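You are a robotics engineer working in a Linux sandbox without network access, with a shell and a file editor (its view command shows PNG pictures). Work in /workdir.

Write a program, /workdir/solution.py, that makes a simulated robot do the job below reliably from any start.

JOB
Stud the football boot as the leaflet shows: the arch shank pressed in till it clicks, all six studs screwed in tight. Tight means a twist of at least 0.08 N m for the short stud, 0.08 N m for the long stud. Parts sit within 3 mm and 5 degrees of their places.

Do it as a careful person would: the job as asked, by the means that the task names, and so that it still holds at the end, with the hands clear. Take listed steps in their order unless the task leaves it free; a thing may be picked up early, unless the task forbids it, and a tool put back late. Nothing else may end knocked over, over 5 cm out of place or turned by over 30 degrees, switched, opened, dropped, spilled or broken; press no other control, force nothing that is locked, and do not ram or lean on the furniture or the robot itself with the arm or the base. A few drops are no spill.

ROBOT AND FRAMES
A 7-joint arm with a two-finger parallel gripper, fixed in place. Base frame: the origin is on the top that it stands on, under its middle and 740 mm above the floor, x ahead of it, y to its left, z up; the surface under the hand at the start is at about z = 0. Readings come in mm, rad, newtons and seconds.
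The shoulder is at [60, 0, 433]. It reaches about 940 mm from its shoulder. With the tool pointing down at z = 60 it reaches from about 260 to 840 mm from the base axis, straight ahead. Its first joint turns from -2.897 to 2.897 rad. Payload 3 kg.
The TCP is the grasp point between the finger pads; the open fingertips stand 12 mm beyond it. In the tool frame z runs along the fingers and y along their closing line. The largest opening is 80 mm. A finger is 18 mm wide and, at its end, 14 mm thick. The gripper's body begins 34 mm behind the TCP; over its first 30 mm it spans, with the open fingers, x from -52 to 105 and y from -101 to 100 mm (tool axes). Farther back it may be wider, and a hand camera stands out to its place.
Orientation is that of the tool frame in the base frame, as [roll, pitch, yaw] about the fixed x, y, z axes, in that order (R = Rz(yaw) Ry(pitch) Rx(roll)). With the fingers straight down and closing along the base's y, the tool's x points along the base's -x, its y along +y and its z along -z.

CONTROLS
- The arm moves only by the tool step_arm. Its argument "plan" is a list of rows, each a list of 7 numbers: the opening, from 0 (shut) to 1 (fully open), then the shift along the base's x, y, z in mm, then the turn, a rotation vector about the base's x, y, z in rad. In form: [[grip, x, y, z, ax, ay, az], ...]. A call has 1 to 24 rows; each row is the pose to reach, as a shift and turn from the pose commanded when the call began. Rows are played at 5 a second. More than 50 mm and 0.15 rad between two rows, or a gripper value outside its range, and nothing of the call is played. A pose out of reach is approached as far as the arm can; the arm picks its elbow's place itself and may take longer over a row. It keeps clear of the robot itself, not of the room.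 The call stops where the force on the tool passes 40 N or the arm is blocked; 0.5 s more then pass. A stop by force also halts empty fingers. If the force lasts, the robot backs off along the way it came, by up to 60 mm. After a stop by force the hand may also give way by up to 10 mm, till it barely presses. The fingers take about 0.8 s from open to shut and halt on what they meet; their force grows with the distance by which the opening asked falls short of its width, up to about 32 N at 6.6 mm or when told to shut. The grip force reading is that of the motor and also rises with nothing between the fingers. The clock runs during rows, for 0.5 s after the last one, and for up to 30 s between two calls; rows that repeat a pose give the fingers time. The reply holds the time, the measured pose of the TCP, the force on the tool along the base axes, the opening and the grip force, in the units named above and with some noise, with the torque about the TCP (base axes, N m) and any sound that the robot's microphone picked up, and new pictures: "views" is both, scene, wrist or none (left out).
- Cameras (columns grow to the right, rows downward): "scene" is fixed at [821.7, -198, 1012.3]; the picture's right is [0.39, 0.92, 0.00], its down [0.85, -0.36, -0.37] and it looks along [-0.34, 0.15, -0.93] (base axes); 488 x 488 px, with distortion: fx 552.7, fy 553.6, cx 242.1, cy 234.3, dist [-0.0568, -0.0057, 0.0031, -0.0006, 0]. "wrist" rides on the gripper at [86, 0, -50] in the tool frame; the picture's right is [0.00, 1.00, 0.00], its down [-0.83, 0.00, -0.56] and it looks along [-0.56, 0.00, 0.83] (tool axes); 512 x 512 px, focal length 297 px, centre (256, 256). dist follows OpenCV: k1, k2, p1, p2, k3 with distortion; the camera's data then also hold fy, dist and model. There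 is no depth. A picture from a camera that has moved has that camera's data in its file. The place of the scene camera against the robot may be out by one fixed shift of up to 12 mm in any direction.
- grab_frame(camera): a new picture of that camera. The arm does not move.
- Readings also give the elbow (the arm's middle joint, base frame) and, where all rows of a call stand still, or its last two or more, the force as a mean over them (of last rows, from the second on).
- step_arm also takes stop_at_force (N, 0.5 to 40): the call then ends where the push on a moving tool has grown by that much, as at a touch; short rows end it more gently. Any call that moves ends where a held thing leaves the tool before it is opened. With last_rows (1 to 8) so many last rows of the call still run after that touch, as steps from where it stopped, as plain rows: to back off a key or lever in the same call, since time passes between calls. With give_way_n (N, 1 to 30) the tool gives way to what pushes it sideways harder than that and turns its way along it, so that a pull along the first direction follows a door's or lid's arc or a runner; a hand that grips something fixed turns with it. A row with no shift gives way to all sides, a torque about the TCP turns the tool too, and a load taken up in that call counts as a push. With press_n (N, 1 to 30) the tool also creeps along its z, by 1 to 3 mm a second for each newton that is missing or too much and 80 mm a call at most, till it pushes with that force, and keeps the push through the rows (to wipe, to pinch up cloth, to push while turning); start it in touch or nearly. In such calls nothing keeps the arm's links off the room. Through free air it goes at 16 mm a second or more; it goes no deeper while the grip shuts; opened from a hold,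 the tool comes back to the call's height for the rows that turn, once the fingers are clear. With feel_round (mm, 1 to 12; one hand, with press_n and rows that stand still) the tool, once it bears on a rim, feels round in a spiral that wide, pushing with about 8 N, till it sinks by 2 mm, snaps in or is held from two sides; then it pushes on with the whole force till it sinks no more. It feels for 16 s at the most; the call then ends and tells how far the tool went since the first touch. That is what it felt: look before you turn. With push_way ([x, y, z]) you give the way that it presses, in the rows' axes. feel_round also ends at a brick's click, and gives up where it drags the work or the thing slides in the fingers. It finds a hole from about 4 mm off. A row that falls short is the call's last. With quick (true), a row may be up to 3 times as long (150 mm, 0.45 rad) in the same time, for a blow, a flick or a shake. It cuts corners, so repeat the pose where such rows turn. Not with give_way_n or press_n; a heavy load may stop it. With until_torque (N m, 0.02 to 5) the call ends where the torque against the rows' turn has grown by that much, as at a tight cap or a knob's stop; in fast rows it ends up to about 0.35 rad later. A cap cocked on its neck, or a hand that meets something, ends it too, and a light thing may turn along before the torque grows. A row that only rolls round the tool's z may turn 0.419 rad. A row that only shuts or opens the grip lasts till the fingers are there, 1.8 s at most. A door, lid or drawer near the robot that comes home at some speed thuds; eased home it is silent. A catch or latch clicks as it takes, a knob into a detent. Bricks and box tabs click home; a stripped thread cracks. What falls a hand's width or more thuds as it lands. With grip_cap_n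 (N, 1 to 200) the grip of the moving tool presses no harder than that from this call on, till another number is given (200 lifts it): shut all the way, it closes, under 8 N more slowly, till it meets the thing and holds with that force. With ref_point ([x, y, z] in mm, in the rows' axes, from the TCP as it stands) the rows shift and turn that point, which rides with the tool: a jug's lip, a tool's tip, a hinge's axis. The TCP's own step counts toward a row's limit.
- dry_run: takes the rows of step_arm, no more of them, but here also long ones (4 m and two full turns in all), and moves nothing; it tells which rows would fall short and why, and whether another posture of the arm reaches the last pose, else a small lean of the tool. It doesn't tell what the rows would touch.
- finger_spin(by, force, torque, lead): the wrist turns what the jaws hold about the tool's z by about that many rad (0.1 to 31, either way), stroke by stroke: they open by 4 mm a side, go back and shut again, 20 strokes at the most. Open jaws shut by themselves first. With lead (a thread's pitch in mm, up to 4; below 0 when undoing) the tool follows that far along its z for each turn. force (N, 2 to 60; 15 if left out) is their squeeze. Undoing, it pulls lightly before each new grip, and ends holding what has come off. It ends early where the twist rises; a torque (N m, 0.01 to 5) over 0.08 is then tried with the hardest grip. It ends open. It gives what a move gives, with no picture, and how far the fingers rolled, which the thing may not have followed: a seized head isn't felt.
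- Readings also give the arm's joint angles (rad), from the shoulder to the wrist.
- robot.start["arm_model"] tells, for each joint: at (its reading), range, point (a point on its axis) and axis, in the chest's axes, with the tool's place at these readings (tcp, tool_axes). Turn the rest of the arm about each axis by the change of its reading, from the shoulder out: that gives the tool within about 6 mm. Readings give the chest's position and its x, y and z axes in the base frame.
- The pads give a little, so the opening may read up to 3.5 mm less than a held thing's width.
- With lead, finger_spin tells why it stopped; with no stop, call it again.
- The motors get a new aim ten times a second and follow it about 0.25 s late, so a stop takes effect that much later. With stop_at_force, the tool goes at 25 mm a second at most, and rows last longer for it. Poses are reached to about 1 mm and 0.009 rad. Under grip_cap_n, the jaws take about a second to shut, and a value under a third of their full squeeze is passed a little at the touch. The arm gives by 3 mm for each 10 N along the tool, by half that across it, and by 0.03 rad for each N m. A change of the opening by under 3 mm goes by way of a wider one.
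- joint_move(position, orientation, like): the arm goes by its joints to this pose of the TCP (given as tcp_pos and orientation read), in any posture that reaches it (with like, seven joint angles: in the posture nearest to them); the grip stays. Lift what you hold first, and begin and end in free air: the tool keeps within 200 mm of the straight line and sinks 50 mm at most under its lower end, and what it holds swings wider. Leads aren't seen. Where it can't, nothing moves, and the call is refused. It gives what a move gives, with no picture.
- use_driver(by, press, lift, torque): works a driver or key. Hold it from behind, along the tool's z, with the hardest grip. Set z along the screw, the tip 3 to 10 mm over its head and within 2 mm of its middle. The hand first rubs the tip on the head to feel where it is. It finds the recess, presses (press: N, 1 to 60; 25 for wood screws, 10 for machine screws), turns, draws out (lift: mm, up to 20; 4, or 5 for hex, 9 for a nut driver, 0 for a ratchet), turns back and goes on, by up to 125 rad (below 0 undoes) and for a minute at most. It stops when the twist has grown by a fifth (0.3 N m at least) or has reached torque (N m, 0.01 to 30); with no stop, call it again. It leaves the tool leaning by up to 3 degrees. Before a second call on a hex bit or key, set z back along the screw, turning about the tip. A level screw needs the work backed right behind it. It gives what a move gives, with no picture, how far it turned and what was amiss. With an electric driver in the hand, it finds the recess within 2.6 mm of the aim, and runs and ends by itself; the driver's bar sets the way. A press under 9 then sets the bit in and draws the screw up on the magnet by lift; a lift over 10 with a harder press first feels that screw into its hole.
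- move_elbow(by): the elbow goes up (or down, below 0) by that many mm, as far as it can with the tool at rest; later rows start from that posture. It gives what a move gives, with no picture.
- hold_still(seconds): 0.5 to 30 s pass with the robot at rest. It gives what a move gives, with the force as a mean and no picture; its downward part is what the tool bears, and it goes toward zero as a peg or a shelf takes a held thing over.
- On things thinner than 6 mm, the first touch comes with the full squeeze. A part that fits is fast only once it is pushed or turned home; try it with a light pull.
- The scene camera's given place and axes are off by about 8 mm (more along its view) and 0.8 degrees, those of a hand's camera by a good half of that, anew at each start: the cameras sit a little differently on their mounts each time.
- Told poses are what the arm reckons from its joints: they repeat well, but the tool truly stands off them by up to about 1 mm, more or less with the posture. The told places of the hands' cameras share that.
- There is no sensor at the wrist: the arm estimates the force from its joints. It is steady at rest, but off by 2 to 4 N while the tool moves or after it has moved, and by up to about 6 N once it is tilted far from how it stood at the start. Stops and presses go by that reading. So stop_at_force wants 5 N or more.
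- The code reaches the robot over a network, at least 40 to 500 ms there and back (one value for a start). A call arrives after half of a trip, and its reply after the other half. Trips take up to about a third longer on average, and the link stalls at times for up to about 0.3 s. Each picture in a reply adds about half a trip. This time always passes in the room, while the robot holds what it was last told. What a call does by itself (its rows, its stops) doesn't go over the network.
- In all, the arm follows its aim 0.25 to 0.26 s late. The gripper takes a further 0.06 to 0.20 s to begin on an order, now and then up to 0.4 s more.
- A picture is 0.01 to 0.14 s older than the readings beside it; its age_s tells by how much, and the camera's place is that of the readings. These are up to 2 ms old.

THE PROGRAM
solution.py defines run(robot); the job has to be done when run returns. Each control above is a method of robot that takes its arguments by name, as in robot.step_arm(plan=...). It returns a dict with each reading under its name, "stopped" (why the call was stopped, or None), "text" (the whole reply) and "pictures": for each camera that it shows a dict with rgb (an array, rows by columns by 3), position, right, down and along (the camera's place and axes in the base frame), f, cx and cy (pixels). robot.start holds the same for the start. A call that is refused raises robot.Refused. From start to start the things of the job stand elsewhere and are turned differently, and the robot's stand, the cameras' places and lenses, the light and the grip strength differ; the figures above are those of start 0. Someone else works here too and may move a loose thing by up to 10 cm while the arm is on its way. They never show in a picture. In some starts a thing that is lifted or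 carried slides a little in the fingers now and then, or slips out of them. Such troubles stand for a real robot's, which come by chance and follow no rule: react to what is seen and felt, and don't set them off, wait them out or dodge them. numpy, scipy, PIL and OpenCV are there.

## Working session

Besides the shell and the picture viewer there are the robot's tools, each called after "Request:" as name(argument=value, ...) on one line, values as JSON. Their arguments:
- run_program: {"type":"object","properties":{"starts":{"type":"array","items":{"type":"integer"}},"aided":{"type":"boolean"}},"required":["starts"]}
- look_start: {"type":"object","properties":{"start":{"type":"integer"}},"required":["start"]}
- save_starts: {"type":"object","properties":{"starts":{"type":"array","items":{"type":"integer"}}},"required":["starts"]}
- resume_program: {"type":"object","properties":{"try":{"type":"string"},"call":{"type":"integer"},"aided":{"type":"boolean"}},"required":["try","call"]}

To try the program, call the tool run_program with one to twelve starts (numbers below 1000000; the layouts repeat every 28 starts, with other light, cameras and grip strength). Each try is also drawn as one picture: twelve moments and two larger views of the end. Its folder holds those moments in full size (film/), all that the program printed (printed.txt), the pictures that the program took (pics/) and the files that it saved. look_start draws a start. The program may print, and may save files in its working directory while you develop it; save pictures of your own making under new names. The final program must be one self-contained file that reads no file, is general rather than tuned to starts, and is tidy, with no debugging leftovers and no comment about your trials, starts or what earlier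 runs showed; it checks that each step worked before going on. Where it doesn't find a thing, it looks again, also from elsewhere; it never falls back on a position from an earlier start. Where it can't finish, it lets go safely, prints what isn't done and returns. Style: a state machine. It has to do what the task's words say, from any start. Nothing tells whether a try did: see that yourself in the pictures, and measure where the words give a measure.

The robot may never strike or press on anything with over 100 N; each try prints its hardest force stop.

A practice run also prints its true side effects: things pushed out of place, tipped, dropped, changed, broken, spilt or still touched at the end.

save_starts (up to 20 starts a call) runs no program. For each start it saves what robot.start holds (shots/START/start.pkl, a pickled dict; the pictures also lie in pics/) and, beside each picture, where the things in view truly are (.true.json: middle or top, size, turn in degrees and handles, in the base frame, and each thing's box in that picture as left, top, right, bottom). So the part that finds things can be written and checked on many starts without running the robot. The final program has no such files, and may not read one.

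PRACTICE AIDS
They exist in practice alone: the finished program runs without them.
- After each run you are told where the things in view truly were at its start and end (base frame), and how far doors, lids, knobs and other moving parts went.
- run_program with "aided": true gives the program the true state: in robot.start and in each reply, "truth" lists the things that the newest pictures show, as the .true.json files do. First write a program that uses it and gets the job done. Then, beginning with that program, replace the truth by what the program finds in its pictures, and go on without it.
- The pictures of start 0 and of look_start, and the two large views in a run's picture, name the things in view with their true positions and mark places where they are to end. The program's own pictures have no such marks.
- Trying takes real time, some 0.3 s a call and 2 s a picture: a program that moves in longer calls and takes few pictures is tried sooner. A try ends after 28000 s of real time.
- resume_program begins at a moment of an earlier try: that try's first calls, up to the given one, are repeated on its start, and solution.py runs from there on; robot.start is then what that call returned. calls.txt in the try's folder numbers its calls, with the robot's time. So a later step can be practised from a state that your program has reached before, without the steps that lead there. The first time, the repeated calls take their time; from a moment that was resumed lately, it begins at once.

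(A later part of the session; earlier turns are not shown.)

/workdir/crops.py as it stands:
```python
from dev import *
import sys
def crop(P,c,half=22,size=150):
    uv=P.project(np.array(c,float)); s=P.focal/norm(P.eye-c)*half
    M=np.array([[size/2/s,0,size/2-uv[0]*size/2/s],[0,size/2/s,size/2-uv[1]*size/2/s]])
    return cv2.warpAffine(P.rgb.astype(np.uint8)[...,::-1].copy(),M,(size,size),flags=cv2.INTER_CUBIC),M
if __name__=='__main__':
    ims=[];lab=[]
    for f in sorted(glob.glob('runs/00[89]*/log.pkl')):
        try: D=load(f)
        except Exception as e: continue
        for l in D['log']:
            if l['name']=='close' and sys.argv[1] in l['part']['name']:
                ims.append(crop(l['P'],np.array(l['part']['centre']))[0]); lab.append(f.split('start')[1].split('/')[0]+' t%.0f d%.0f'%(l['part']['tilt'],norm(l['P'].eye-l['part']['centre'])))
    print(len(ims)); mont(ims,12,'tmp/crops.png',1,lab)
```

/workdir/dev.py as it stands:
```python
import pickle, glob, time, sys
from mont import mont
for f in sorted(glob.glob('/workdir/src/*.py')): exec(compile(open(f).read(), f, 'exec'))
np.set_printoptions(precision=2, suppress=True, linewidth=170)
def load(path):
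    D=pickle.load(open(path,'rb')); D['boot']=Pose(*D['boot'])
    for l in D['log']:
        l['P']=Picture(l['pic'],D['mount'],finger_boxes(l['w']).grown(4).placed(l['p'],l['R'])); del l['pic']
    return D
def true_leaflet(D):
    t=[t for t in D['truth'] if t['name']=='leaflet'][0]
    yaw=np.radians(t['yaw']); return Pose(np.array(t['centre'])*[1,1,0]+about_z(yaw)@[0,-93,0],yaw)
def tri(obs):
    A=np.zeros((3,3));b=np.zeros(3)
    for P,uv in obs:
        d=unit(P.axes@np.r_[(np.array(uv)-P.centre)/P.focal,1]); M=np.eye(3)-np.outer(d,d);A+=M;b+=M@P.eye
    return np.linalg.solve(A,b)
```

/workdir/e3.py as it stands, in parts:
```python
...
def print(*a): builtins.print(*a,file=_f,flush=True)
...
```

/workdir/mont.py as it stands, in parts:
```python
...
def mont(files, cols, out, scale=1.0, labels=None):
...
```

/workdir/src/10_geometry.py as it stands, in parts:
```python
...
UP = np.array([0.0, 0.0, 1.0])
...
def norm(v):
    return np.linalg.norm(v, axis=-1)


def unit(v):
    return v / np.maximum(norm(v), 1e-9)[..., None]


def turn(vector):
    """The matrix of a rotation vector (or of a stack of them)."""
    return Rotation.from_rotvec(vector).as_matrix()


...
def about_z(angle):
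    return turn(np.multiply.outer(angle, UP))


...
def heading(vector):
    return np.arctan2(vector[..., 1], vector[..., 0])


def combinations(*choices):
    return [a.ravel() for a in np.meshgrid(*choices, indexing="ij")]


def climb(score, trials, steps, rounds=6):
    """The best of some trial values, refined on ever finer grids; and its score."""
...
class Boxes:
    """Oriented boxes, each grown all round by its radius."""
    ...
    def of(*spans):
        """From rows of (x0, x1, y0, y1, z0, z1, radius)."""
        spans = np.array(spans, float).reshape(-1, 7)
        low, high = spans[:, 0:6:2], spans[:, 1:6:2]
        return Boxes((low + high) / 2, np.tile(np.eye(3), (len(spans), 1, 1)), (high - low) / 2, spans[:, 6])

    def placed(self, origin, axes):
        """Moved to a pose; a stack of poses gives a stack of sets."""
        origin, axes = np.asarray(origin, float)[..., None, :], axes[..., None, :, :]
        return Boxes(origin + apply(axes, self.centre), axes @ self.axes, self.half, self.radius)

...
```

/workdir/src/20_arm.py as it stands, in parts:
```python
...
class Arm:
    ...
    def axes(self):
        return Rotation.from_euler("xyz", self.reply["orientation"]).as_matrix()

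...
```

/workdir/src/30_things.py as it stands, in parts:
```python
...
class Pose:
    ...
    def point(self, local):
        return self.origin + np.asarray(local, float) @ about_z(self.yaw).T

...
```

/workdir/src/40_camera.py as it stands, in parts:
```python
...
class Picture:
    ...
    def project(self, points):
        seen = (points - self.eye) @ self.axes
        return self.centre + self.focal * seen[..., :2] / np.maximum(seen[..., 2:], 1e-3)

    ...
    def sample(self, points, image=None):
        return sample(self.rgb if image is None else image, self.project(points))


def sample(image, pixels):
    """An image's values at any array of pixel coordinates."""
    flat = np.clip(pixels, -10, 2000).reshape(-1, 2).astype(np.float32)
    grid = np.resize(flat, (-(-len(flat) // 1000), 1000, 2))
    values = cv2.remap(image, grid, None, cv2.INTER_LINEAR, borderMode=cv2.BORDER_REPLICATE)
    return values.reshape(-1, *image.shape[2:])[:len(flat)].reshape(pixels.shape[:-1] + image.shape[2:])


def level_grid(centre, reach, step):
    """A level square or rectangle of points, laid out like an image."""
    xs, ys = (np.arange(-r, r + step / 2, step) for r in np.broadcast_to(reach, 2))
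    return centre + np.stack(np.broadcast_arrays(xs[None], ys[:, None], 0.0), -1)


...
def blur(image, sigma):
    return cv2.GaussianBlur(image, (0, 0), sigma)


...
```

View /workdir/tmp/a.png

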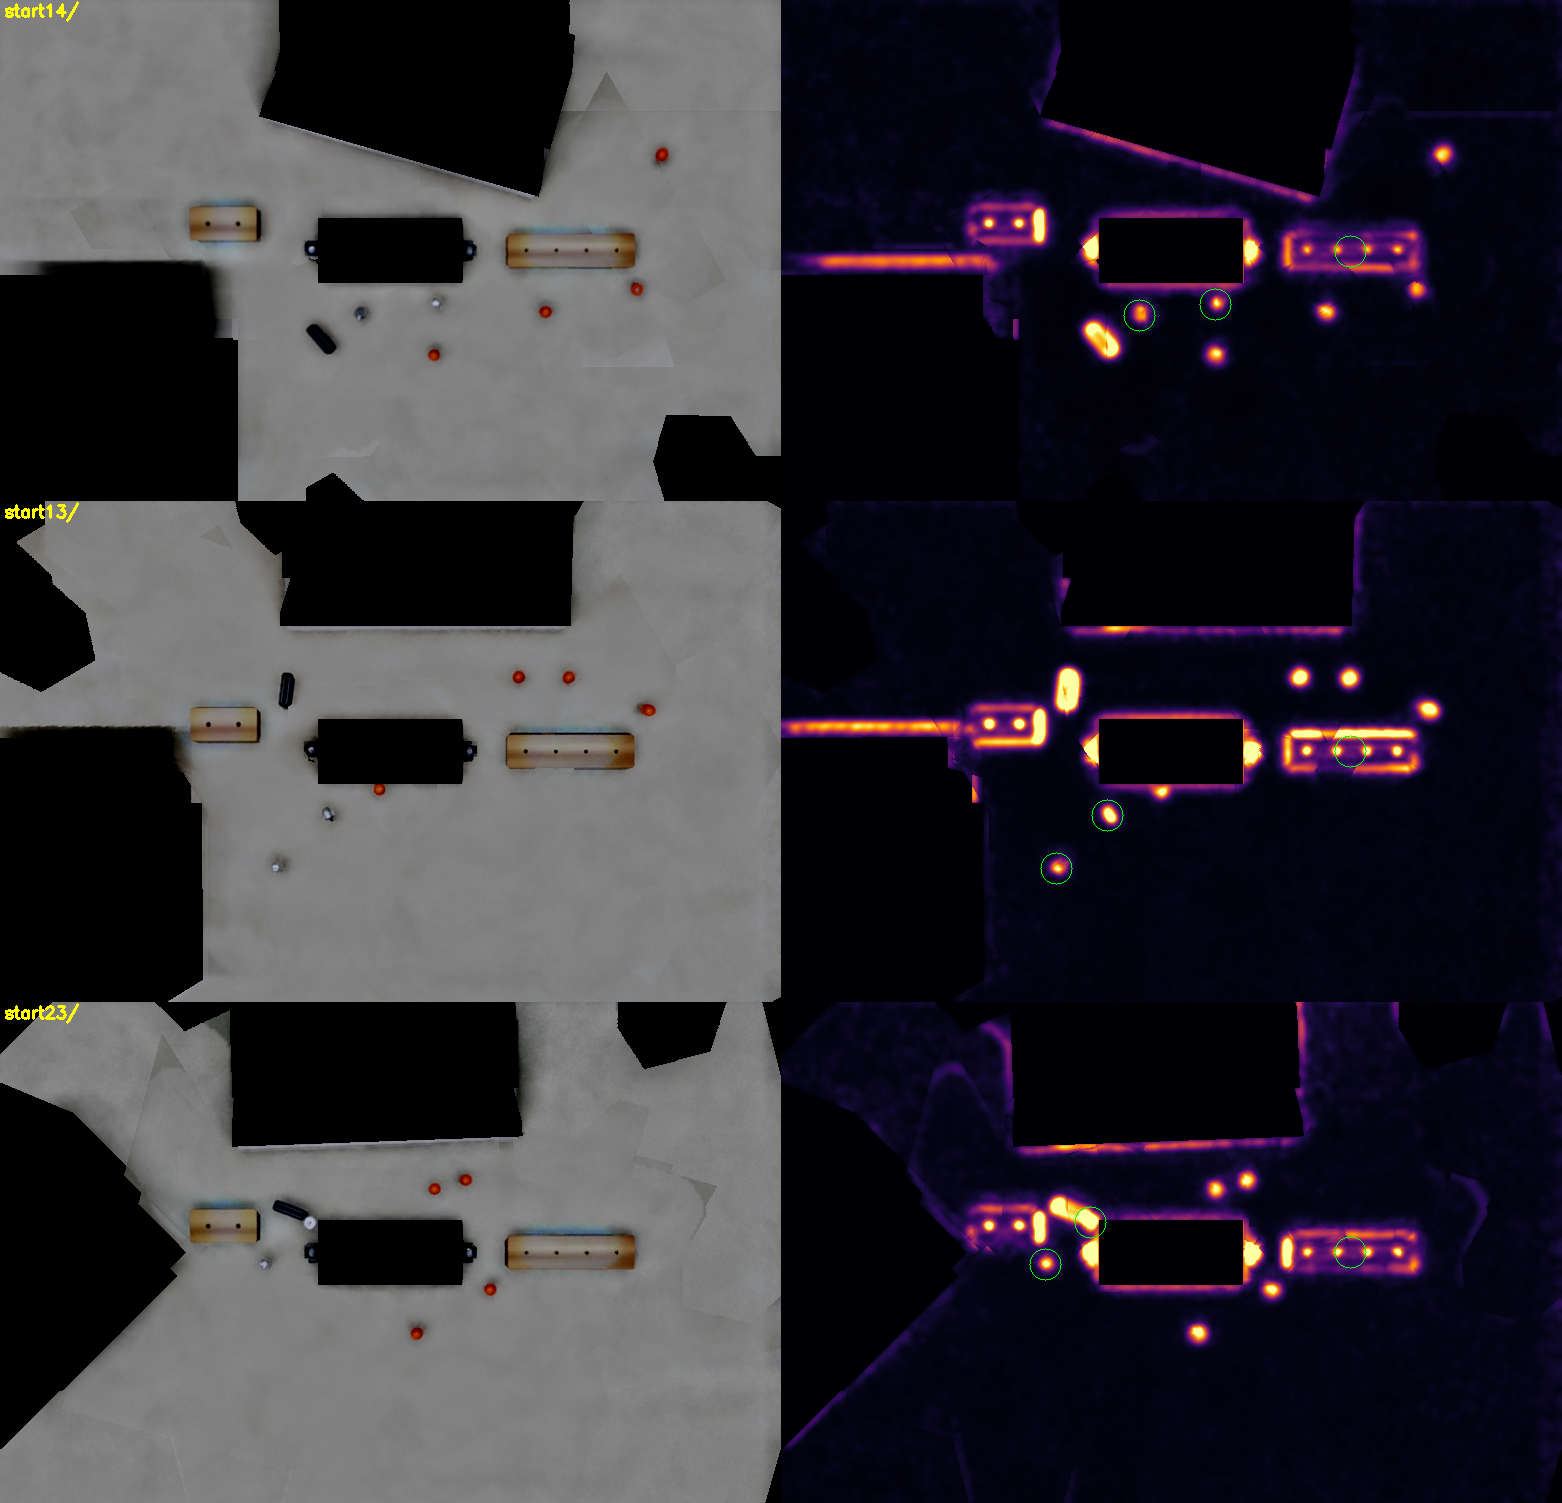

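```bash
cd /workdir && cat > t7.py <<'E'
from crops import *
ims=[];lab=[];sh=[];sl=[]
seen=set()
for f in sorted(glob.glob('runs/00[89]*/log.pkl')):
    D=load(f); n=0
    for l in D['log']:
        if l['name']!='close': continue
        t=l['part']; c=np.array(t['centre']); L=f.split('start')[1].split('/')[0]+' t%.0f y%.0f d%.0f'%(t['tilt'],t['yaw'],norm(l['P'].eye-c))
        if 'short' in t['name'] and (t['tilt'] or (n<1 and norm(l['P'].eye-c)<140)):
            n+=not t['tilt']; ims.append(crop(l['P'],c,16,200)[0]); lab.append(L)
        if 'shank' in t['name'] and len(sh)<9 and np.random.rand()<0.4: sh.append(crop(l['P'],c,36,200)[0]); sl.append(L)
        if (t['name'],t['tilt']) not in seen: seen.add((t['name'],t['tilt'])); print(t)
mont(ims+sh,9,'tmp/crops.png',1,lab+sl)
E
python3 t7.py
```

```text
{'name': 'arch shank', 'centre': [284.0, 102.0, 6.0], 'size': [52.0, 17.0, 12.0], 'yaw': -49.0, 'tilt': 0, 'foot_top_z': [0.0, 12.0]}
{'name': 'short stud', 'centre': [759.0, 177.0, 10.0], 'size': [18.0, 18.0, 20.0], 'yaw': -78.0, 'tilt': 180, 'foot_top_z': [0.0, 20.0]}
{'name': 'long stud', 'centre': [344.0, 140.0, 9.0], 'size': [18.0, 18.0, 22.0], 'yaw': 52.0, 'tilt': 113, 'foot_top_z': [-5.0, 24.0]}
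{'name': 'long stud', 'centre': [458.0, 156.0, 11.0], 'size': [18.0, 18.0, 22.0], 'yaw': -77.0, 'tilt': 0, 'foot_top_z': [0.0, 23.0]}
{'name': 'short stud', 'centre': [827.0, 246.0, 10.0], 'size': [18.0, 18.0, 20.0], 'yaw': -95.0, 'tilt': 0, 'foot_top_z': [0.0, 20.0]}
{'name': 'long stud', 'centre': [346.0, 89.0, 9.0], 'size': [18.0, 18.0, 22.0], 'yaw': 29.0, 'tilt': 90, 'foot_top_z': [-4.0, 21.0]}
{'name': 'short stud', 'centre': [255.0, 634.0, 9.0], 'size': [18.0, 18.0, 20.0], 'yaw': 112.0, 'tilt': 90, 'foot_top_z': [-4.0, 21.0]}
{'name': 'long stud', 'centre': [318.0, -204.0, 11.0], 'size': [18.0, 18.0, 22.0], 'yaw': -29.0, 'tilt': 180, 'foot_top_z': [0.0, 23.0]}
```

View /workdir/tmp/crops.png

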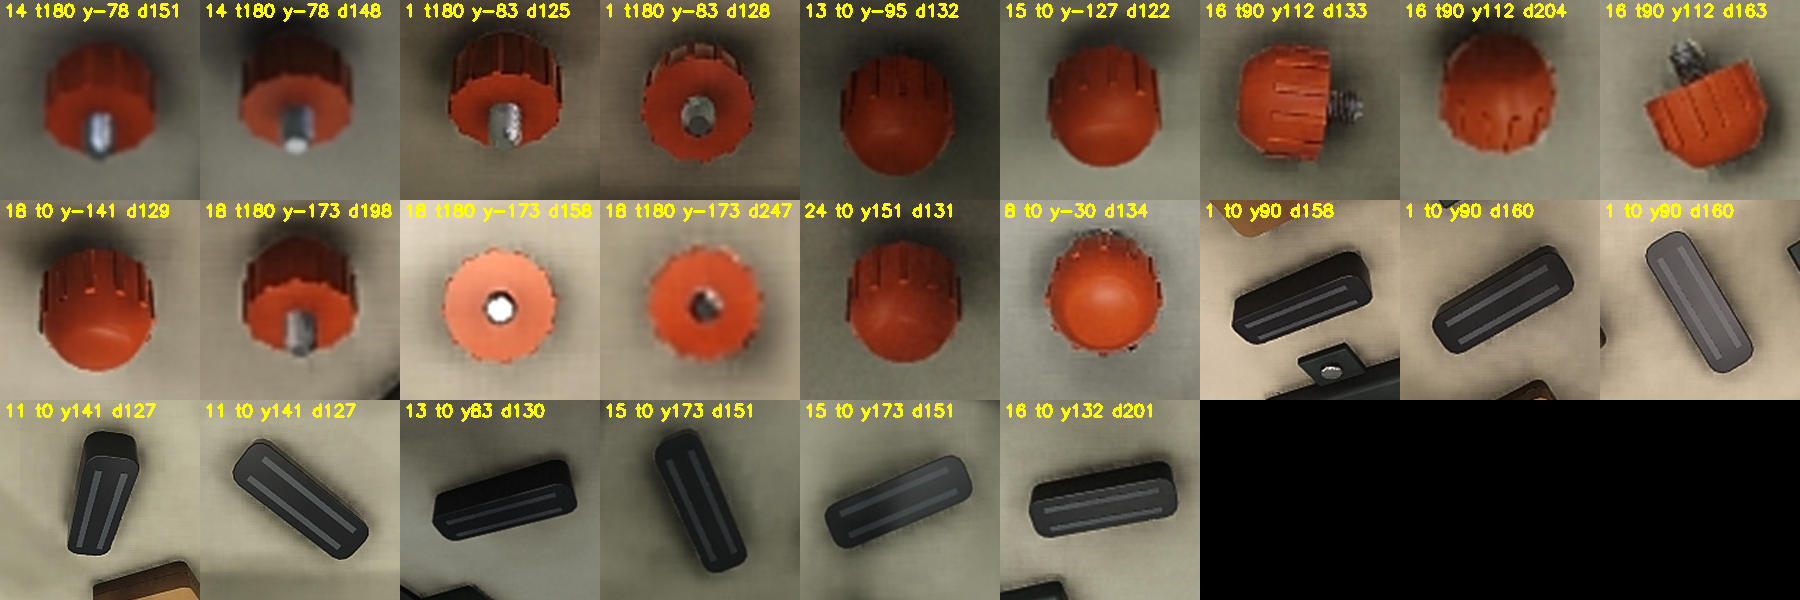

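```bash
cd /workdir && cat > src/50_parts.py <<'E'
# --------------------------------------------------------------------------------------------------
# The loose parts: their shapes, finding them on the bench and measuring how they lie
# --------------------------------------------------------------------------------------------------

@dataclass
class Edges:
    """Short edges of a mesh, with the normals of the faces that meet there and how plainly they show."""
    middle: np.ndarray
    span: np.ndarray
    faces: np.ndarray
    crease: np.ndarray

    @staticmethod
    def of_rings(rings, creases):
        """From closed outlines stacked along z, the first and last of them shrunk to a point."""
        rings = np.array(rings, float)
        round_, along = np.roll(rings, -1, 1) - rings, np.diff(rings, axis=0)
        normal = unit(np.cross(round_[1:] + round_[:-1], along))
        level = Edges((rings + round_ / 2)[1:-1], round_[1:-1], np.stack([normal[:-1], normal[1:]], -2),
                      np.outer(creases, np.ones(rings.shape[1])))
        beside = np.stack([normal, np.roll(normal, 1, 1)], -2)[1:-1]
        upright = [Edges(rings[1:-2] + share * along[1:-1], along[1:-1] / 3, beside, 0 * along[1:-1, :, 0])
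                   for share in (1 / 6, 1 / 2, 5 / 6)]
        return Edges.joined([level] + upright)

    @staticmethod
    def joined(sets):
        return Edges(*(np.concatenate([getattr(edges, name).reshape(-1, *shape) for edges in sets])
                       for name, shape in (("middle", [3]), ("span", [3]), ("faces", [2, 3]), ("crease", []))))


@dataclass(eq=False)
class Kind:
    """A kind of part. Its z axis points up once it is fitted, and its origin is where it is gripped."""
    name: str
    edges: Edges
    body: Boxes
    foot: float
    rests: tuple

    def depth(self, axes):
        """How far it reaches below its origin when it is turned like this."""
        return -np.min(self.edges.middle @ axes[2])


STUD_RADIUS, STUD_FOOT, STUD_UNDERSIDE, STEM_RADIUS = 8.8, 10.0, 3.7, 2.5


def stud_kind(name, crown):
    """A stud from the (radius, height, crease) of its crown's circles."""
    angles = np.radians(np.arange(0, 360, 15))
    profile = [(0, -STUD_FOOT, 0), (STEM_RADIUS, -STUD_FOOT, 1), (STEM_RADIUS, -STUD_UNDERSIDE, 0.5),
               (STUD_RADIUS, -STUD_UNDERSIDE, 1), (STUD_RADIUS, 3.2, 0.2), *crown]
    rings = [np.stack([r * np.cos(angles), r * np.sin(angles), h + 0 * angles], -1) for r, h, _ in profile]
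    edges = Edges.of_rings(rings, [crease for _, _, crease in profile[1:-1]])
    body = Boxes.of((-2, 2, -2, 2, -3, crown[-1][1] - 7, 7))
    return Kind(name, edges, body, STUD_FOOT, tuple(np.radians([0, 180, 90, 113, 45])))


def shank_kind():
    angles = np.radians(np.arange(15, 90, 30))
    quarter = np.concatenate([[[26, 1.2]], [20, 2.5] + 6 * np.stack([np.cos(angles), np.sin(angles)], -1),
                              [[x, 8.5] for x in (18, 14, 10, 6, 2)]])
    half = np.concatenate([quarter, quarter[::-1] * [-1, 1]])
    outline = np.pad(np.concatenate([half, -half]), ((0, 0), (0, 1)))
    edges = Edges.of_rings([0 * outline - 6 * UP, outline - 6 * UP, outline + 6 * UP, 0 * outline + 6 * UP], [0.3, 0.3])
    return Kind("arch shank", edges, Boxes.of((-26, 26, -8.5, 8.5, -6, 6, 0)), 6.0, (0.0, np.pi / 2))


SHANK = shank_kind()
SHORT_STUD = stud_kind("short stud", [(8.3, 3.4, 0), (6.6, 7.4, 0), (3.5, 9.1, 0), (0, 9.5, 0)])
LONG_STUD = stud_kind("long stud", [(8.3, 3.4, 0), (5.8, 11.0, 1), (3.2, 12.2, 0), (0, 12.5, 0)])


@dataclass(eq=False)
class Part:
    kind: Kind
    centre: np.ndarray
    axes: np.ndarray
    fit: float = 0.0

    @property
    def boxes(self):
        return self.kind.body.placed(self.centre, self.axes)


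def lying(yaw, tilt):
    """The axes of a part that is rolled about its x axis and then turned."""
    return about_z(yaw) @ turn(np.multiply.outer(tilt, [1.0, 0, 0]))


class EdgeView:
    """A picture's gradients at one scale (mm at a place), for scoring a part's outline against them."""

    def __init__(self, picture, place, scale):
        self.picture = picture
        sigma = max(scale * picture.focal / norm(place - picture.eye), 0.7)
        level = blur(np.log(picture.rgb + 12), sigma)
        down, right = (sigma * slope for slope in np.gradient(level, axis=(0, 1)))
        self.tensor = np.dstack([(right * right).mean(-1), (right * down).mean(-1), (down * down).mean(-1),
                                 picture.unhidden.astype(np.float32)])

    def score(self, kind, centres, axes):
        """For each centre, the length of the part's edges that the picture bears out, less the rest."""
        edges, picture = kind.edges, self.picture
        eye = (picture.eye - centres.mean(0)) @ axes
        facing = np.sum(edges.faces * (eye - edges.middle)[:, None], -1) > 0
        weight = np.where(facing.all(1), edges.crease, facing.any(1))
        if kind is not SHANK and eye[2] > -STUD_UNDERSIDE:
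            under = np.maximum(-STUD_UNDERSIDE - edges.middle[:, 2:], 0)
            passing = edges.middle + (eye - edges.middle) * under / (eye[2] + STUD_UNDERSIDE + under)
            weight = weight * ((edges.middle[:, 2] > 0.1 - STUD_UNDERSIDE) | (norm(passing[:, :2]) > STUD_RADIUS - 0.3))
        middle, span = edges.middle[weight > 0] @ axes.T, edges.span[weight > 0] @ axes.T
        way = picture.project(centres[0] + middle + span / 2) - picture.project(centres[0] + middle - span / 2)
        length = weight[weight > 0] * norm(way) * norm(eye) / picture.focal
        u, v = unit(way).T
        uu, uv, vv, shown = np.moveaxis(picture.sample(centres[:, None] + middle, self.tensor), -1, 0)
        across = np.sqrt(np.maximum(uu * v * v - 2 * uv * u * v + vv * u * u, 0))
        along = np.sqrt(np.maximum(uu + vv - across * across, 0))
        return (shown * (np.log1p(across / 0.015) - 0.7 * np.log1p(along / 0.015) - 0.35)) @ length


def fit_part(kind, pictures, guess, floors=(0.0,), reach=12.0):
    """The best fit to the pictures for each way in which the part can rest near a guess, the best first."""
    coarse, fine = ([EdgeView(picture, guess, scale) for picture in pictures] for scale in (0.9, 0.3))

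    def scorer(views, tilt):
        def score(trials):
            scores = np.zeros(len(trials))
            for yaw in np.unique(trials[:, 3]):
                same = trials[:, 3] == yaw
                scores[same] = np.mean([view.score(kind, trials[same, :3], lying(yaw, tilt)) for view in views], 0)
            return scores
        return score

    fits, shifts = [], np.arange(-reach, reach + 0.1, 1.5)
    for tilt in kind.rests:
        turning = kind is SHANK or np.sin(tilt) > 0.1
        yaws = np.radians(np.arange(0, 180, 8) if kind is SHANK else np.arange(0, 360, 20) if turning else [0])
        heights = np.array(floors) + kind.depth(lying(0.0, tilt))
        trials = np.stack(combinations(guess[0] + shifts, guess[1] + shifts, heights, yaws), -1)
        scores = scorer(coarse, tilt)(trials)
        steps = [0.8, 0.8, 0, 0.12 * turning]
        best, fit = climb(scorer(fine, tilt), trials[np.argsort(-scores)[:300]], steps, rounds=5)
        fits.append(Part(kind, best[:3], lying(best[3], tilt), fit))
    return sorted(fits, key=lambda part: -part.fit)


E
cat > t8.py <<'E'
from crops import *
KIND={'arch shank':SHANK,'short stud':SHORT_STUD,'long stud':LONG_STUD}
def groups(pat='runs/00[89]*/log.pkl'):
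    for f in sorted(glob.glob(pat)):
        D=load(f); G={}
        for l in D['log']:
            if l['name']=='close': G.setdefault(tuple(l['part']['centre']),[]).append(l)
        for g in G.values(): yield f.split('start')[1].split('/')[0],g[0]['part'],[l['P'] for l in g]
def overlay(P,part,half=16,size=150):
    im,M=crop(P,part.centre,half,size); e=part.kind.edges; eye=(P.eye-part.centre)@part.axes
    facing=np.sum(e.faces*(eye-e.middle)[:,None],-1)>0; w=np.where(facing.all(1),e.crease,facing.any(1))
    for uv in P.project(part.centre+e.middle[w>0.4]@part.axes.T): cv2.circle(im,tuple(np.round(M@np.r_[uv,1]).astype(int)),0,(0,255,0),1)
    return im
def tilt(p): return np.degrees(np.arccos(np.clip(p.axes[2,2],-1,1)))
if __name__=='__main__':
  rng=np.random.default_rng(0); ims=[];lab=[]
  for s,t,Ps in groups():
    if sys.argv[1] not in t['name']: continue
    k=KIND[t['name']]; t0=time.time(); c=np.array(t['centre'])
    F=fit_part(k,Ps,c+rng.normal(0,3,3),floors=(0,7) if t['foot_top_z'][0]>3 else (0,))
    p=F[0]; mid=p.centre+p.axes[:,2]*{SHANK:0,SHORT_STUD:-0.25,LONG_STUD:1.25}[k]
    ok=abs(tilt(p)-t['tilt'])<5 and norm(mid-c)<2.5
    print(s,len(Ps),'t',t['tilt'],'OK ' if ok else 'BAD',(mid-c).round(1),' '.join('%.0f:%.0f'%(tilt(p),p.fit) for p in F),'%.1fs'%(time.time()-t0), (round((np.degrees(heading(p.axes[:,0]))-t['yaw']+90)%180-90,1) if k is SHANK else ''))
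    if t['tilt'] or not ok or len(ims)<12:
        for P in Ps: ims.append(overlay(P,p,32 if k is SHANK else 16,200)); lab.append('%s t%d'%(s,t['tilt']))
  mont(ims,9,'tmp/a.png',1,lab)
E
python3 t8.py long
```

```text
14 2 t 113 OK  [-0.1  1.9  0.1] 113:68 90:45 45:35 180:33 0:24 0.3s 
14 2 t 0 OK  [0.6 1.5 0.2] 0:70 113:50 90:44 180:42 45:38 0.3s 
3 2 t 0 OK  [-0.4 -0.3  0.2] 0:84 180:80 113:66 90:65 45:48 0.3s 
3 2 t 0 OK  [-0.1 -0.6  0.2] 0:95 180:65 113:64 90:59 45:52 0.3s 
1 3 t 0 OK  [-0.1 -0.9  0.2] 0:67 180:39 45:36 113:36 90:31 0.5s 
1 3 t 0 OK  [ 0.1 -0.9  0.2] 0:58 45:39 90:33 180:33 113:31 0.5s 
11 3 t 0 OK  [ 0.5 -1.   0.2] 0:58 113:37 45:34 180:32 90:31 0.5s 
11 3 t 0 OK  [0.4 0.3 0.2] 0:56 90:43 113:41 45:36 180:35 0.5s 
13 3 t 90 OK  [ 1.1  0.1 -0.2] 90:56 45:47 113:43 0:32 180:27 0.5s 
13 3 t 0 OK  [ 1.5 -0.5  0.2] 0:61 113:45 45:43 180:41 90:39 0.5s 
15 3 t 0 OK  [ 1.2 -0.   0.2] 0:79 113:53 180:48 45:39 90:35 0.5s 
15 3 t 0 OK  [0.4 0.3 0.2] 0:62 45:34 180:33 113:30 90:28 0.5s 
16 3 t 0 OK  [ 1.  -0.6  0.2] 0:47 180:45 45:43 113:30 90:29 0.5s 
16 3 t 0 OK  [-0.  -0.2  0.2] 0:54 180:35 45:33 90:30 113:28 0.5s 
18 3 t 0 OK  [ 0.2 -0.7  0.2] 0:71 45:68 180:60 90:59 113:59 0.4s 
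18 3 t 0 OK  [0.5 0.8 0.2] 0:64 180:46 113:46 90:44 45:43 0.4s 
21 3 t 0 BAD [10.  15.1 -1.3] 45:-27 90:-28 0:-30 113:-30 180:-34 0.4s 
21 3 t 0 BAD [-3.8  0.9 -0.1] 180:46 90:45 45:44 113:42 0:37 0.4s 
23 2 t 0 OK  [-0.5  0.2  0.2] 0:55 113:35 180:34 90:30 45:23 0.3s 
23 3 t 180 OK  [-0.6 -0.2 -0.1] 180:113 45:83 113:61 0:48 90:40 0.5s 
24 3 t 0 OK  [-0.8  0.2  0.2] 0:69 180:49 113:45 45:39 90:39 0.5s 
24 3 t 90 OK  [-0.3  0.6 -0.2] 90:64 113:62 45:61 180:54 0:53 0.4s 
8 3 t 0 OK  [-1.8 -0.4  0.2] 0:71 180:57 45:53 113:52 90:47 0.5s 
8 3 t 0 OK  [-0.6 -0.9  0.2] 0:68 180:39 113:38 45:34 90:28 0.5s 
```

View /workdir/tmp/a.png

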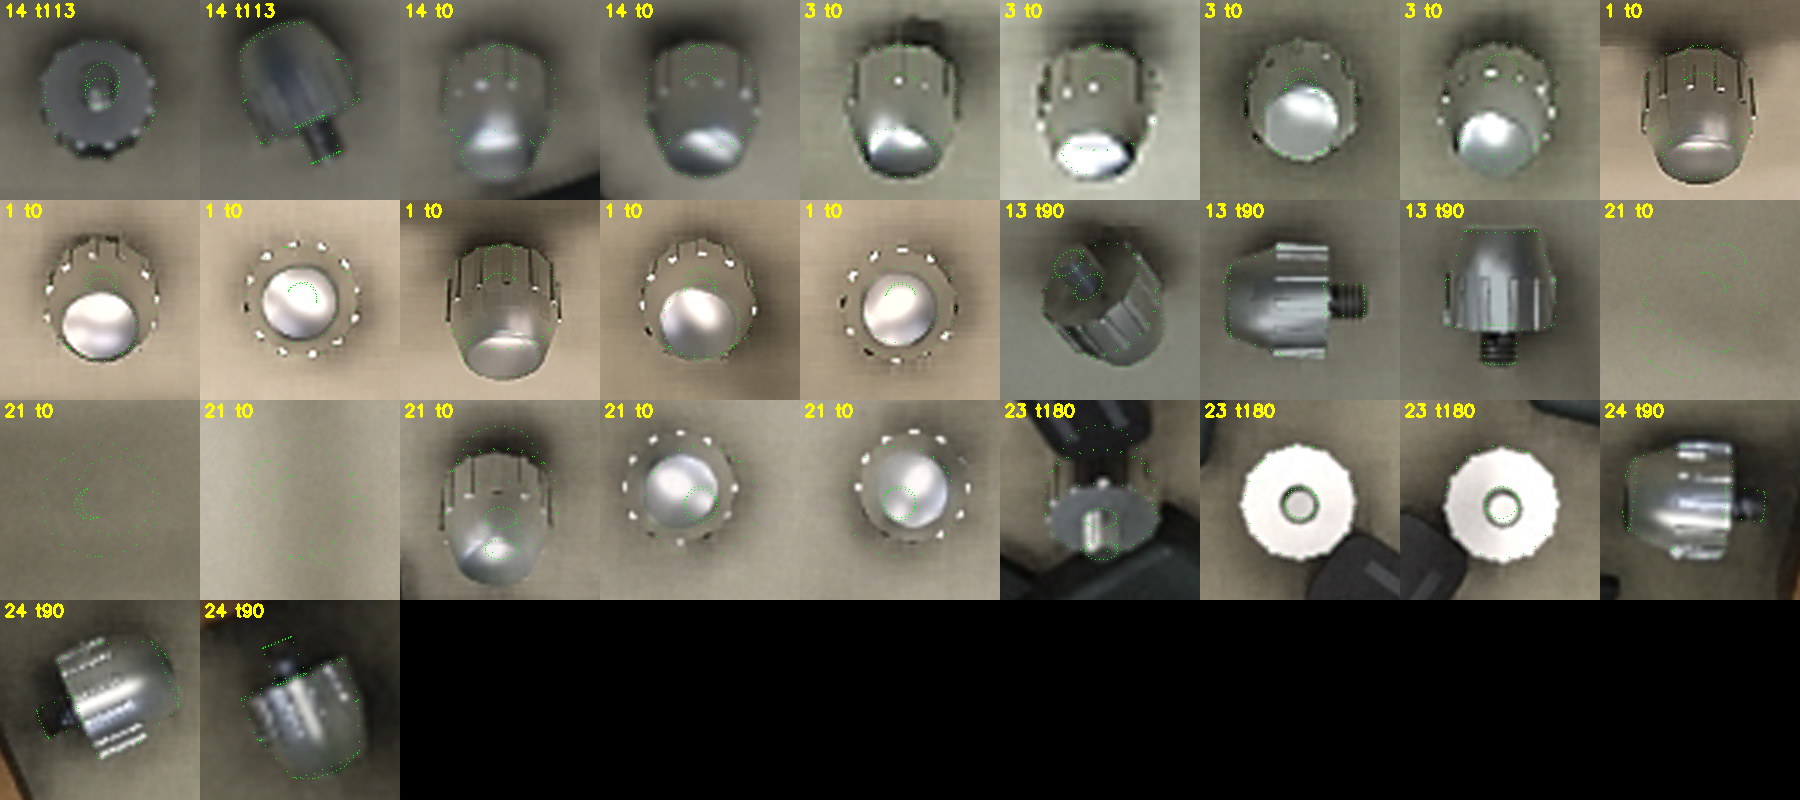

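```bash
cd /workdir && cat > t9.py <<'E'
from t8 import *
ims=[];lab=[]
for s,t,Ps in groups():
    if 'long' not in t['name']: continue
    for P in Ps:
        a=np.log(crop(P,np.array(t['centre']),30,204)[0].astype(np.float32)+12)
        d=a-np.median(a.reshape(-1,3),0); d=d[42:-42,42:-42]
        ch=d[...,0]-d[...,2]
        ims.append(cv2.applyColorMap(np.clip(ch*600+60,0,255).astype(np.uint8),cv2.COLORMAP_VIRIDIS)); lab.append(s+' t%d'%t['tilt'])
mont(ims,12,'tmp/a.png',1,lab)
E
python3 t9.py
```

```text
(no output)
```

View /workdir/tmp/a.png

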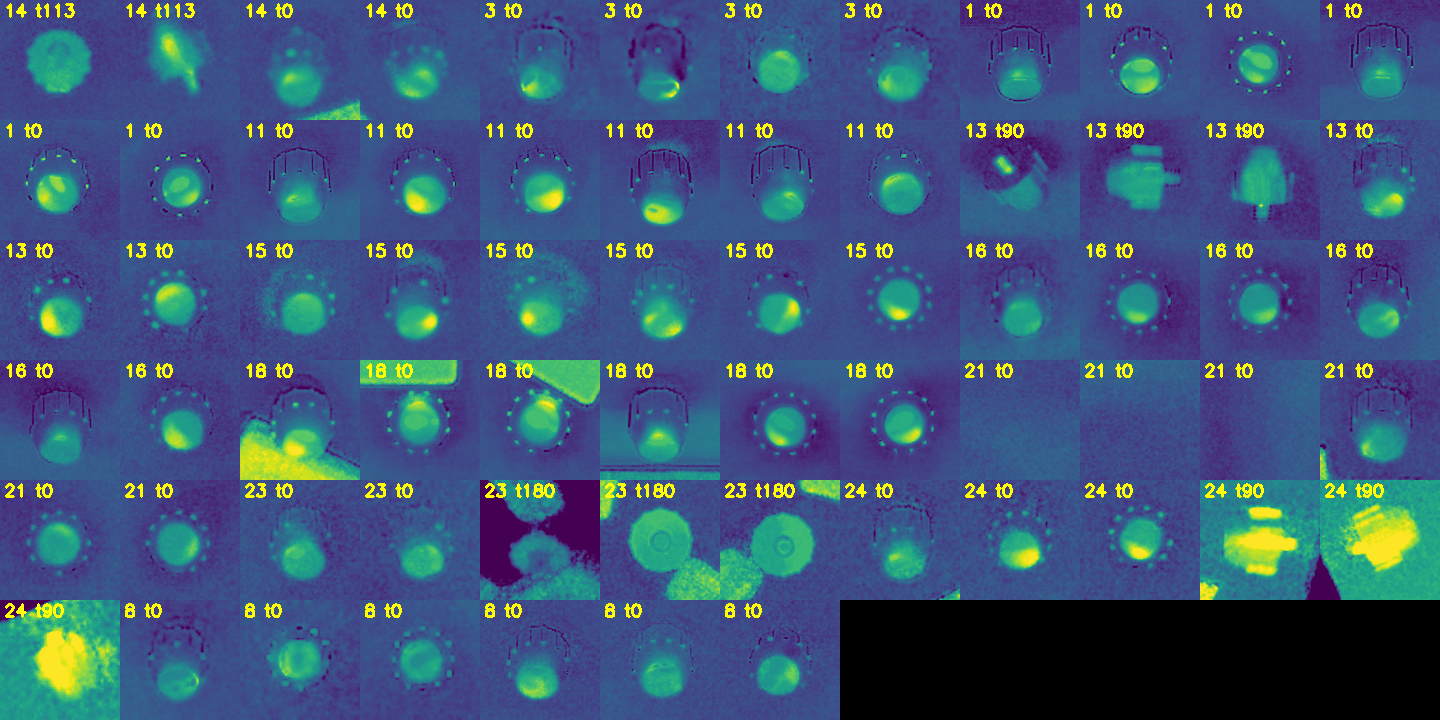

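```bash
cd /workdir && cat > src/50_parts.py <<'E'
# --------------------------------------------------------------------------------------------------
# The loose parts: their shapes, finding them on the bench and measuring how they lie
# --------------------------------------------------------------------------------------------------

class Mesh:
    """Short edges of a solid: where two faces meet, how plainly that shows, and the area beside them."""

    def __init__(self, rings, creases):
        """From closed outlines stacked along z, the first and last of them shrunk to a point."""
        rings = np.array(rings, float)
        around, along = np.roll(rings, -1, 1) - rings, np.diff(rings, axis=0)
        normal, nothing = unit(np.cross(around[1:] + around[:-1], along)), np.zeros(along.shape[:2])
        sets = [((rings + around / 2)[1:-1], around[1:-1], np.stack([normal[:-1], normal[1:]], -2),
                 nothing[1:] + np.array(creases)[:, None], nothing[1:])]
        for share in (1 / 6, 1 / 2, 5 / 6):
            area = norm(np.cross(around[:-1] * (1 - share) + around[1:] * share, along / 3))
            sets.append((rings[:-1] + share * along, along / 3, np.stack([normal, np.roll(normal, 1, 1)], -2),
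                         nothing, area))
        self.middle, self.span, self.faces, self.crease, self.area = (
            np.concatenate([array.reshape(-1, *array.shape[2:]) for array in arrays]) for arrays in zip(*sets))


@dataclass(eq=False)
class Kind:
    """A kind of part. Its z axis points up once it is fitted, and its origin is where it is gripped."""
    name: str
    mesh: Mesh
    body: Boxes
    foot: float
    rests: np.ndarray
    colour: np.ndarray

    def depth(self, axes):
        """How far it reaches below its origin when it is turned like this."""
        return -np.min(self.mesh.middle @ axes[2])

    def tint(self, shade):
        """How much of its colour there is in a shade, which is the logarithm of a colour over the bench's."""
        return np.clip(shade @ self.colour, 0, 1)


STUD_RADIUS, STUD_FOOT, STUD_UNDERSIDE, STEM_RADIUS = 8.8, 9.7, 3.7, 2.5


def stud_kind(name, colour, crown):
    """A stud from the (radius, height, crease) of its crown's circles."""
    angles = np.radians(np.arange(0, 360, 15))
    profile = [(0, -STUD_FOOT, 0), (STEM_RADIUS, -STUD_FOOT, 1), (STEM_RADIUS, -STUD_UNDERSIDE, 0.5),
               (STUD_RADIUS, -STUD_UNDERSIDE, 1), (STUD_RADIUS, 3.4, 0.2), *crown]
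    rings = [np.stack([r * np.cos(angles), r * np.sin(angles), h + 0 * angles], -1) for r, h, _ in profile]
    return Kind(name, Mesh(rings, [crease for _, _, crease in profile[1:-1]]),
                Boxes.of((-2, 2, -2, 2, -3, crown[-1][1] - 7, 7)), STUD_FOOT, np.radians([0, 180, 90, 113, 45]),
                np.array(colour, np.float32))


def shank_kind():
    angles = np.radians([15, 45, 75])
    quarter = np.concatenate([[[26, 1.2]], [20, 2.5] + 6 * np.stack([np.cos(angles), np.sin(angles)], -1),
                              [[x, 8.5] for x in (18, 14, 10, 6, 2)]])
    half = np.concatenate([quarter, quarter[::-1] * [-1, 1]])
    outline = np.pad(np.concatenate([half, -half]), ((0, 0), (0, 1)))
    rings = [0 * outline - 6 * UP, outline - 6 * UP, outline + 6 * UP, 0 * outline + 6 * UP]
    return Kind("arch shank", Mesh(rings, [0.3, 0.3]), Boxes.of((-26, 26, -8.5, 8.5, -6, 6, 0)), 6.0,
                np.radians([0, 90]), np.array([-0.8, -0.8, 0], np.float32))


SHANK = shank_kind()
SHORT_STUD = stud_kind("short stud", [1.2, -1.2, 0], [(8.3, 3.6, 0), (6.6, 7.6, 0), (3.5, 9.3, 0), (0, 9.7, 0)])
LONG_STUD = stud_kind("long stud", [-5, 0, 5], [(8.3, 3.6, 0), (5.8, 11.3, 1), (3.2, 12.4, 0), (0, 12.7, 0)])


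@dataclass(eq=False)
class Part:
    kind: Kind
    centre: np.ndarray
    axes: np.ndarray
    fit: float = 0.0

    @property
    def boxes(self):
        return self.kind.body.placed(self.centre, self.axes)


def lying(yaw, tilt):
    """The axes of a part that is rolled about its x axis and then turned."""
    return about_z(yaw) @ turn([tilt, 0, 0])


def bench_colour(levels):
    """The commonest logarithmic colour among some, leaving out the dark and the reddish ones."""
    levels = levels[levels[:, 0] - levels[:, 1] < np.percentile(levels[:, 0] - levels[:, 1], 20) + 0.2]
    return np.median(levels[levels[:, 0] > np.percentile(levels[:, 0], 80) - 0.5], 0)


class Evidence:
    """A picture's edges and tints at one scale (in mm at a place), for scoring a part's poses."""

    def __init__(self, picture, kind, place, scale):
        self.picture, self.kind = picture, kind
        sigma = max(scale * picture.focal / norm(place - picture.eye), 0.7)
        level = blur(np.log(picture.rgb + 12), sigma)
        down, right = (sigma * slope for slope in np.gradient(level, axis=(0, 1)))
        shown = picture.unhidden.astype(np.float32)
        self.edges = np.dstack([(right * right).mean(-1), (right * down).mean(-1), (down * down).mean(-1), shown])
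        shade = level - bench_colour(picture.sample(level_grid(place, 40 if kind is SHANK else 24, 2), level).reshape(-1, 3))
        self.tint = (kind.tint(shade) - 0.5) * shown
        if kind is LONG_STUD:
            self.tint = np.minimum(self.tint, np.maximum(shade[..., 0] + 0.9, 0))

    def score(self, centres, axes):
        """For each centre: the outline and the area that the picture bears out, less what it does not."""
        mesh, picture = self.kind.mesh, self.picture
        eye = (picture.eye - centres.mean(0)) @ axes
        to_eye = unit(eye - mesh.middle)
        facing = np.sum(mesh.faces * to_eye[:, None], -1)
        weight = np.where(facing.min(1) > 0, mesh.crease, facing.max(1) > 0)
        area = mesh.area * np.maximum(facing[:, 0], 0)
        if self.kind is not SHANK:
            under = np.maximum(-STUD_UNDERSIDE - mesh.middle[:, 2:], 0)
            passing = mesh.middle + to_eye * under / np.maximum(to_eye[:, 2:], 1e-3)
            stem = (norm(mesh.middle[:, :2]) < STEM_RADIUS + 0.01) & (mesh.middle[:, 2] < 0)
            hidden = stem & (to_eye[:, 2] > 0) & (norm(passing[:, :2]) < STUD_RADIUS)
            weight, area = weight * ~hidden, area * ~(hidden if self.kind is LONG_STUD else stem)
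        if self.kind is LONG_STUD:
            skyward = (2 * facing[:, :1] * mesh.faces[:, 0] - to_eye) @ axes[2]
            area = area * np.clip(0.5 + 3 * skyward, 0, 1)

        middle, span = mesh.middle[weight > 0] @ axes.T, mesh.span[weight > 0] @ axes.T
        way = picture.project(centres[0] + middle + span / 2) - picture.project(centres[0] + middle - span / 2)
        length = weight[weight > 0] * norm(way) * norm(eye) / picture.focal
        u, v = unit(way).T
        uu, uv, vv, shown = np.moveaxis(picture.sample(centres[:, None] + middle, self.edges), -1, 0)
        across = np.sqrt(np.maximum(uu * v * v - 2 * uv * u * v + vv * u * u, 0))
        along = np.sqrt(np.maximum(uu + vv - across * across, 0))
        outline = (shown * (np.log1p(across / 0.015) - 0.7 * np.log1p(along / 0.015) - 0.35)) @ length
        tinted = picture.sample(centres[:, None] + mesh.middle[area > 0] @ axes.T, self.tint) @ area[area > 0]
        return outline + AREA_WEIGHT * tinted


AREA_WEIGHT = 0.6


def score_poses(evidence, centres, angles, axes_at):
    """Mean scores over the pictures, for centres and turns that are given by one angle each."""
    scores = np.zeros(len(centres))
    for angle in np.unique(angles):
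        scores[angles == angle] = np.mean([e.score(centres[angles == angle], axes_at(angle)) for e in evidence], 0)
    return scores


def fit_part(kind, pictures, guess, floors=(0.0,)):
    """The best fit to the pictures for each way in which the part can rest near a guess, the best first."""
    coarse, fine = ([Evidence(picture, kind, guess, scale) for picture in pictures] for scale in (0.9, 0.3))
    fits, shifts = [], np.arange(-12, 12.1, 1.5)
    for tilt in kind.rests:
        def score(trials, evidence=fine):
            return score_poses(evidence, trials[:, :3], trials[:, 3], lambda yaw: lying(yaw, tilt))

        turning = kind is SHANK or np.sin(tilt) > 0.1
        yaws = np.radians(np.arange(0, 180, 8) if kind is SHANK else np.arange(0, 360, 20) if turning else [0])
        heights = np.array(floors) + kind.depth(lying(0, tilt))
        trials = np.stack(combinations(guess[0] + shifts, guess[1] + shifts, heights, yaws), -1)
        best, fit = climb(score, trials[np.argsort(-score(trials, coarse))[:200]], [0.8, 0.8, 0, 0.12 * turning])
        fits.append(Part(kind, best[:3], lying(best[3], tilt), fit))
    return sorted(fits, key=lambda part: -part.fit)


E
sed -i 's/e=part.kind.edges/e=part.kind.mesh/; s/{SHANK:0,SHORT_STUD:-0.25,LONG_STUD:1.25}/{SHANK:0,SHORT_STUD:0,LONG_STUD:1.5}/' t8.py; python3 t8.py long; python3 t8.py shank; python3 t8.py short
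```

```text
14 2 t 113 OK  [0.  1.9 0.1] 113:86 90:57 45:50 180:30 0:17 0.6s 
14 2 t 0 OK  [0.6 1.6 0.2] 0:70 113:42 90:36 45:34 180:32 0.5s 
3 2 t 0 OK  [-0.8 -0.6  0.2] 0:81 180:56 113:46 90:40 45:29 0.6s 
3 2 t 0 OK  [-0.1 -0.5  0.2] 0:107 180:67 113:64 90:57 45:56 0.5s 
1 3 t 0 OK  [-0.  -1.3  0.2] 0:71 45:29 113:26 180:23 90:20 0.8s 
1 3 t 0 OK  [ 0.1 -0.9  0.2] 0:63 45:38 90:29 113:28 180:21 0.8s 
11 3 t 0 OK  [ 0.6 -1.   0.2] 0:69 113:32 180:31 90:31 45:30 0.9s 
11 3 t 0 OK  [0.4 0.  0.2] 0:60 90:29 180:25 113:21 45:17 0.9s 
13 3 t 90 OK  [ 1.1  0.1 -0.2] 90:70 45:51 113:47 0:40 180:12 0.8s 
13 3 t 0 OK  [ 1.4 -0.7  0.2] 0:74 45:42 113:34 180:33 90:27 0.9s 
15 3 t 0 OK  [1.2 0.  0.2] 0:93 180:52 113:47 45:40 90:39 0.8s 
15 3 t 0 OK  [0.3 0.4 0.2] 0:71 45:34 113:31 90:28 180:27 0.8s 
16 3 t 0 OK  [ 1.  -0.6  0.2] 0:46 45:35 113:25 90:11 180:5 0.8s 
16 3 t 0 OK  [-0.2 -0.1  0.2] 0:58 45:19 113:19 90:14 180:12 0.8s 
18 3 t 0 OK  [ 0.2 -0.7  0.2] 0:81 45:72 113:63 180:50 90:42 0.8s 
18 3 t 0 OK  [0.4 0.7 0.2] 0:60 45:36 90:32 113:31 180:26 0.8s 
21 3 t 0 BAD [13.6 -9.7 -1.9] 113:-56 0:-56 45:-61 90:-66 180:-89 0.8s 
21 3 t 0 BAD [-0.3  0.9 -2.2] 90:41 0:36 45:33 113:31 180:27 0.9s 
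23 2 t 0 OK  [-0.5  0.2  0.2] 0:64 113:30 180:27 45:21 90:19 0.6s 
23 3 t 180 OK  [-0.7 -0.2  0.1] 180:155 45:103 113:71 90:65 0:64 0.8s 
24 3 t 0 OK  [-0.7  0.3  0.2] 0:78 113:46 90:46 180:40 45:40 0.9s 
24 3 t 90 OK  [-0.1  0.6 -0.2] 90:96 45:83 113:79 180:71 0:64 0.9s 
8 3 t 0 OK  [-1.8 -0.4  0.2] 0:73 113:53 45:50 90:34 180:33 0.8s 
8 3 t 0 OK  [-0.5 -0.9  0.2] 0:77 113:33 180:28 45:26 90:22 0.9s 
14 2 t 0 OK  [0.7 1.4 0. ] 0:543 90:376 0.4s 0.0
3 2 t 0 OK  [-0.5  0.5  0. ] 0:532 90:420 0.4s 0.6
1 3 t 0 OK  [-0.  -0.4  0. ] 0:489 90:357 0.5s -0.4
11 3 t 0 OK  [-0.4 -0.6  0. ] 0:469 90:330 0.6s 0.2
13 3 t 0 OK  [ 2.  -0.3  0. ] 0:461 90:280 0.6s -0.4
15 3 t 0 OK  [0.9 0.  0. ] 0:433 90:307 0.5s 0.2
16 3 t 0 OK  [-0.9  0.7  0. ] 0:494 90:397 0.5s -0.1
18 3 t 0 OK  [ 1.1 -0.   0. ] 0:487 90:338 0.6s -0.5
21 3 t 0 OK  [-0.  0.  0.] 0:507 90:362 0.6s 0.5
23 3 t 0 OK  [-0.3  0.   0. ] 0:447 90:333 0.5s -0.6
24 3 t 0 OK  [-1.2  0.2  0. ] 0:485 90:348 0.6s 0.3
8 3 t 0 OK  [-1.1  0.1  0. ] 0:520 90:321 0.6s -0.0
14 2 t 180 OK  [ 0.6  0.6 -0.4] 180:141 45:115 0:109 113:103 90:102 0.7s 
1 2 t 180 OK  [-0.3 -1.1 -0.4] 180:136 45:110 0:101 113:88 90:88 0.7s 
13 3 t 0 BAD [ 1.9 -0.4 -1.3] 45:135 0:127 180:123 113:116 90:110 1.0s 
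15 3 t 0 BAD [ 0.7 -0.2 -0.4] 180:141 0:137 45:133 113:128 90:116 1.1s 
15 1 t 0 BAD [-2.2  1.4 -1.2] 90:192 45:186 113:185 0:183 180:171 0.4s 
15 3 t 0 OK  [ 0.8 -0.2 -0.3] 0:119 180:109 45:102 113:92 90:77 1.1s 
16 3 t 0 BAD [ 0.3  0.6 -0.4] 180:180 0:176 45:167 113:156 90:120 1.1s 
16 3 t 90 OK  [ 0.5  0.5 -0.2] 90:140 45:140 0:126 180:125 113:119 1.1s 
18 3 t 0 BAD [ 1.7 -0.2 -1.3] 45:126 180:125 113:121 0:118 90:94 1.1s 
18 3 t 0 BAD [-0.2  0.4 -0.4] 180:134 45:130 113:120 0:112 90:101 1.1s 
18 3 t 180 OK  [ 0.4  0.4 -0.4] 180:146 45:117 0:103 113:102 90:80 1.1s 
24 3 t 0 OK  [-0.6  0.1 -0.3] 0:139 180:119 45:117 113:107 90:106 1.1s 
24 3 t 0 BAD [-0.6 -0.1 -1.3] 45:147 180:144 0:136 113:120 90:111 1.1s 
24 3 t 0 OK  [-1.4 -0.  -0.3] 0:139 180:115 45:112 113:107 90:104 1.1s 
8 3 t 0 BAD [-0.8 -1.9 -0.4] 180:138 45:137 0:124 113:123 90:105 1.0s 
8 3 t 0 BAD [-1.   0.2 -1.3] 45:134 0:130 180:122 113:115 90:110 1.0s 
```

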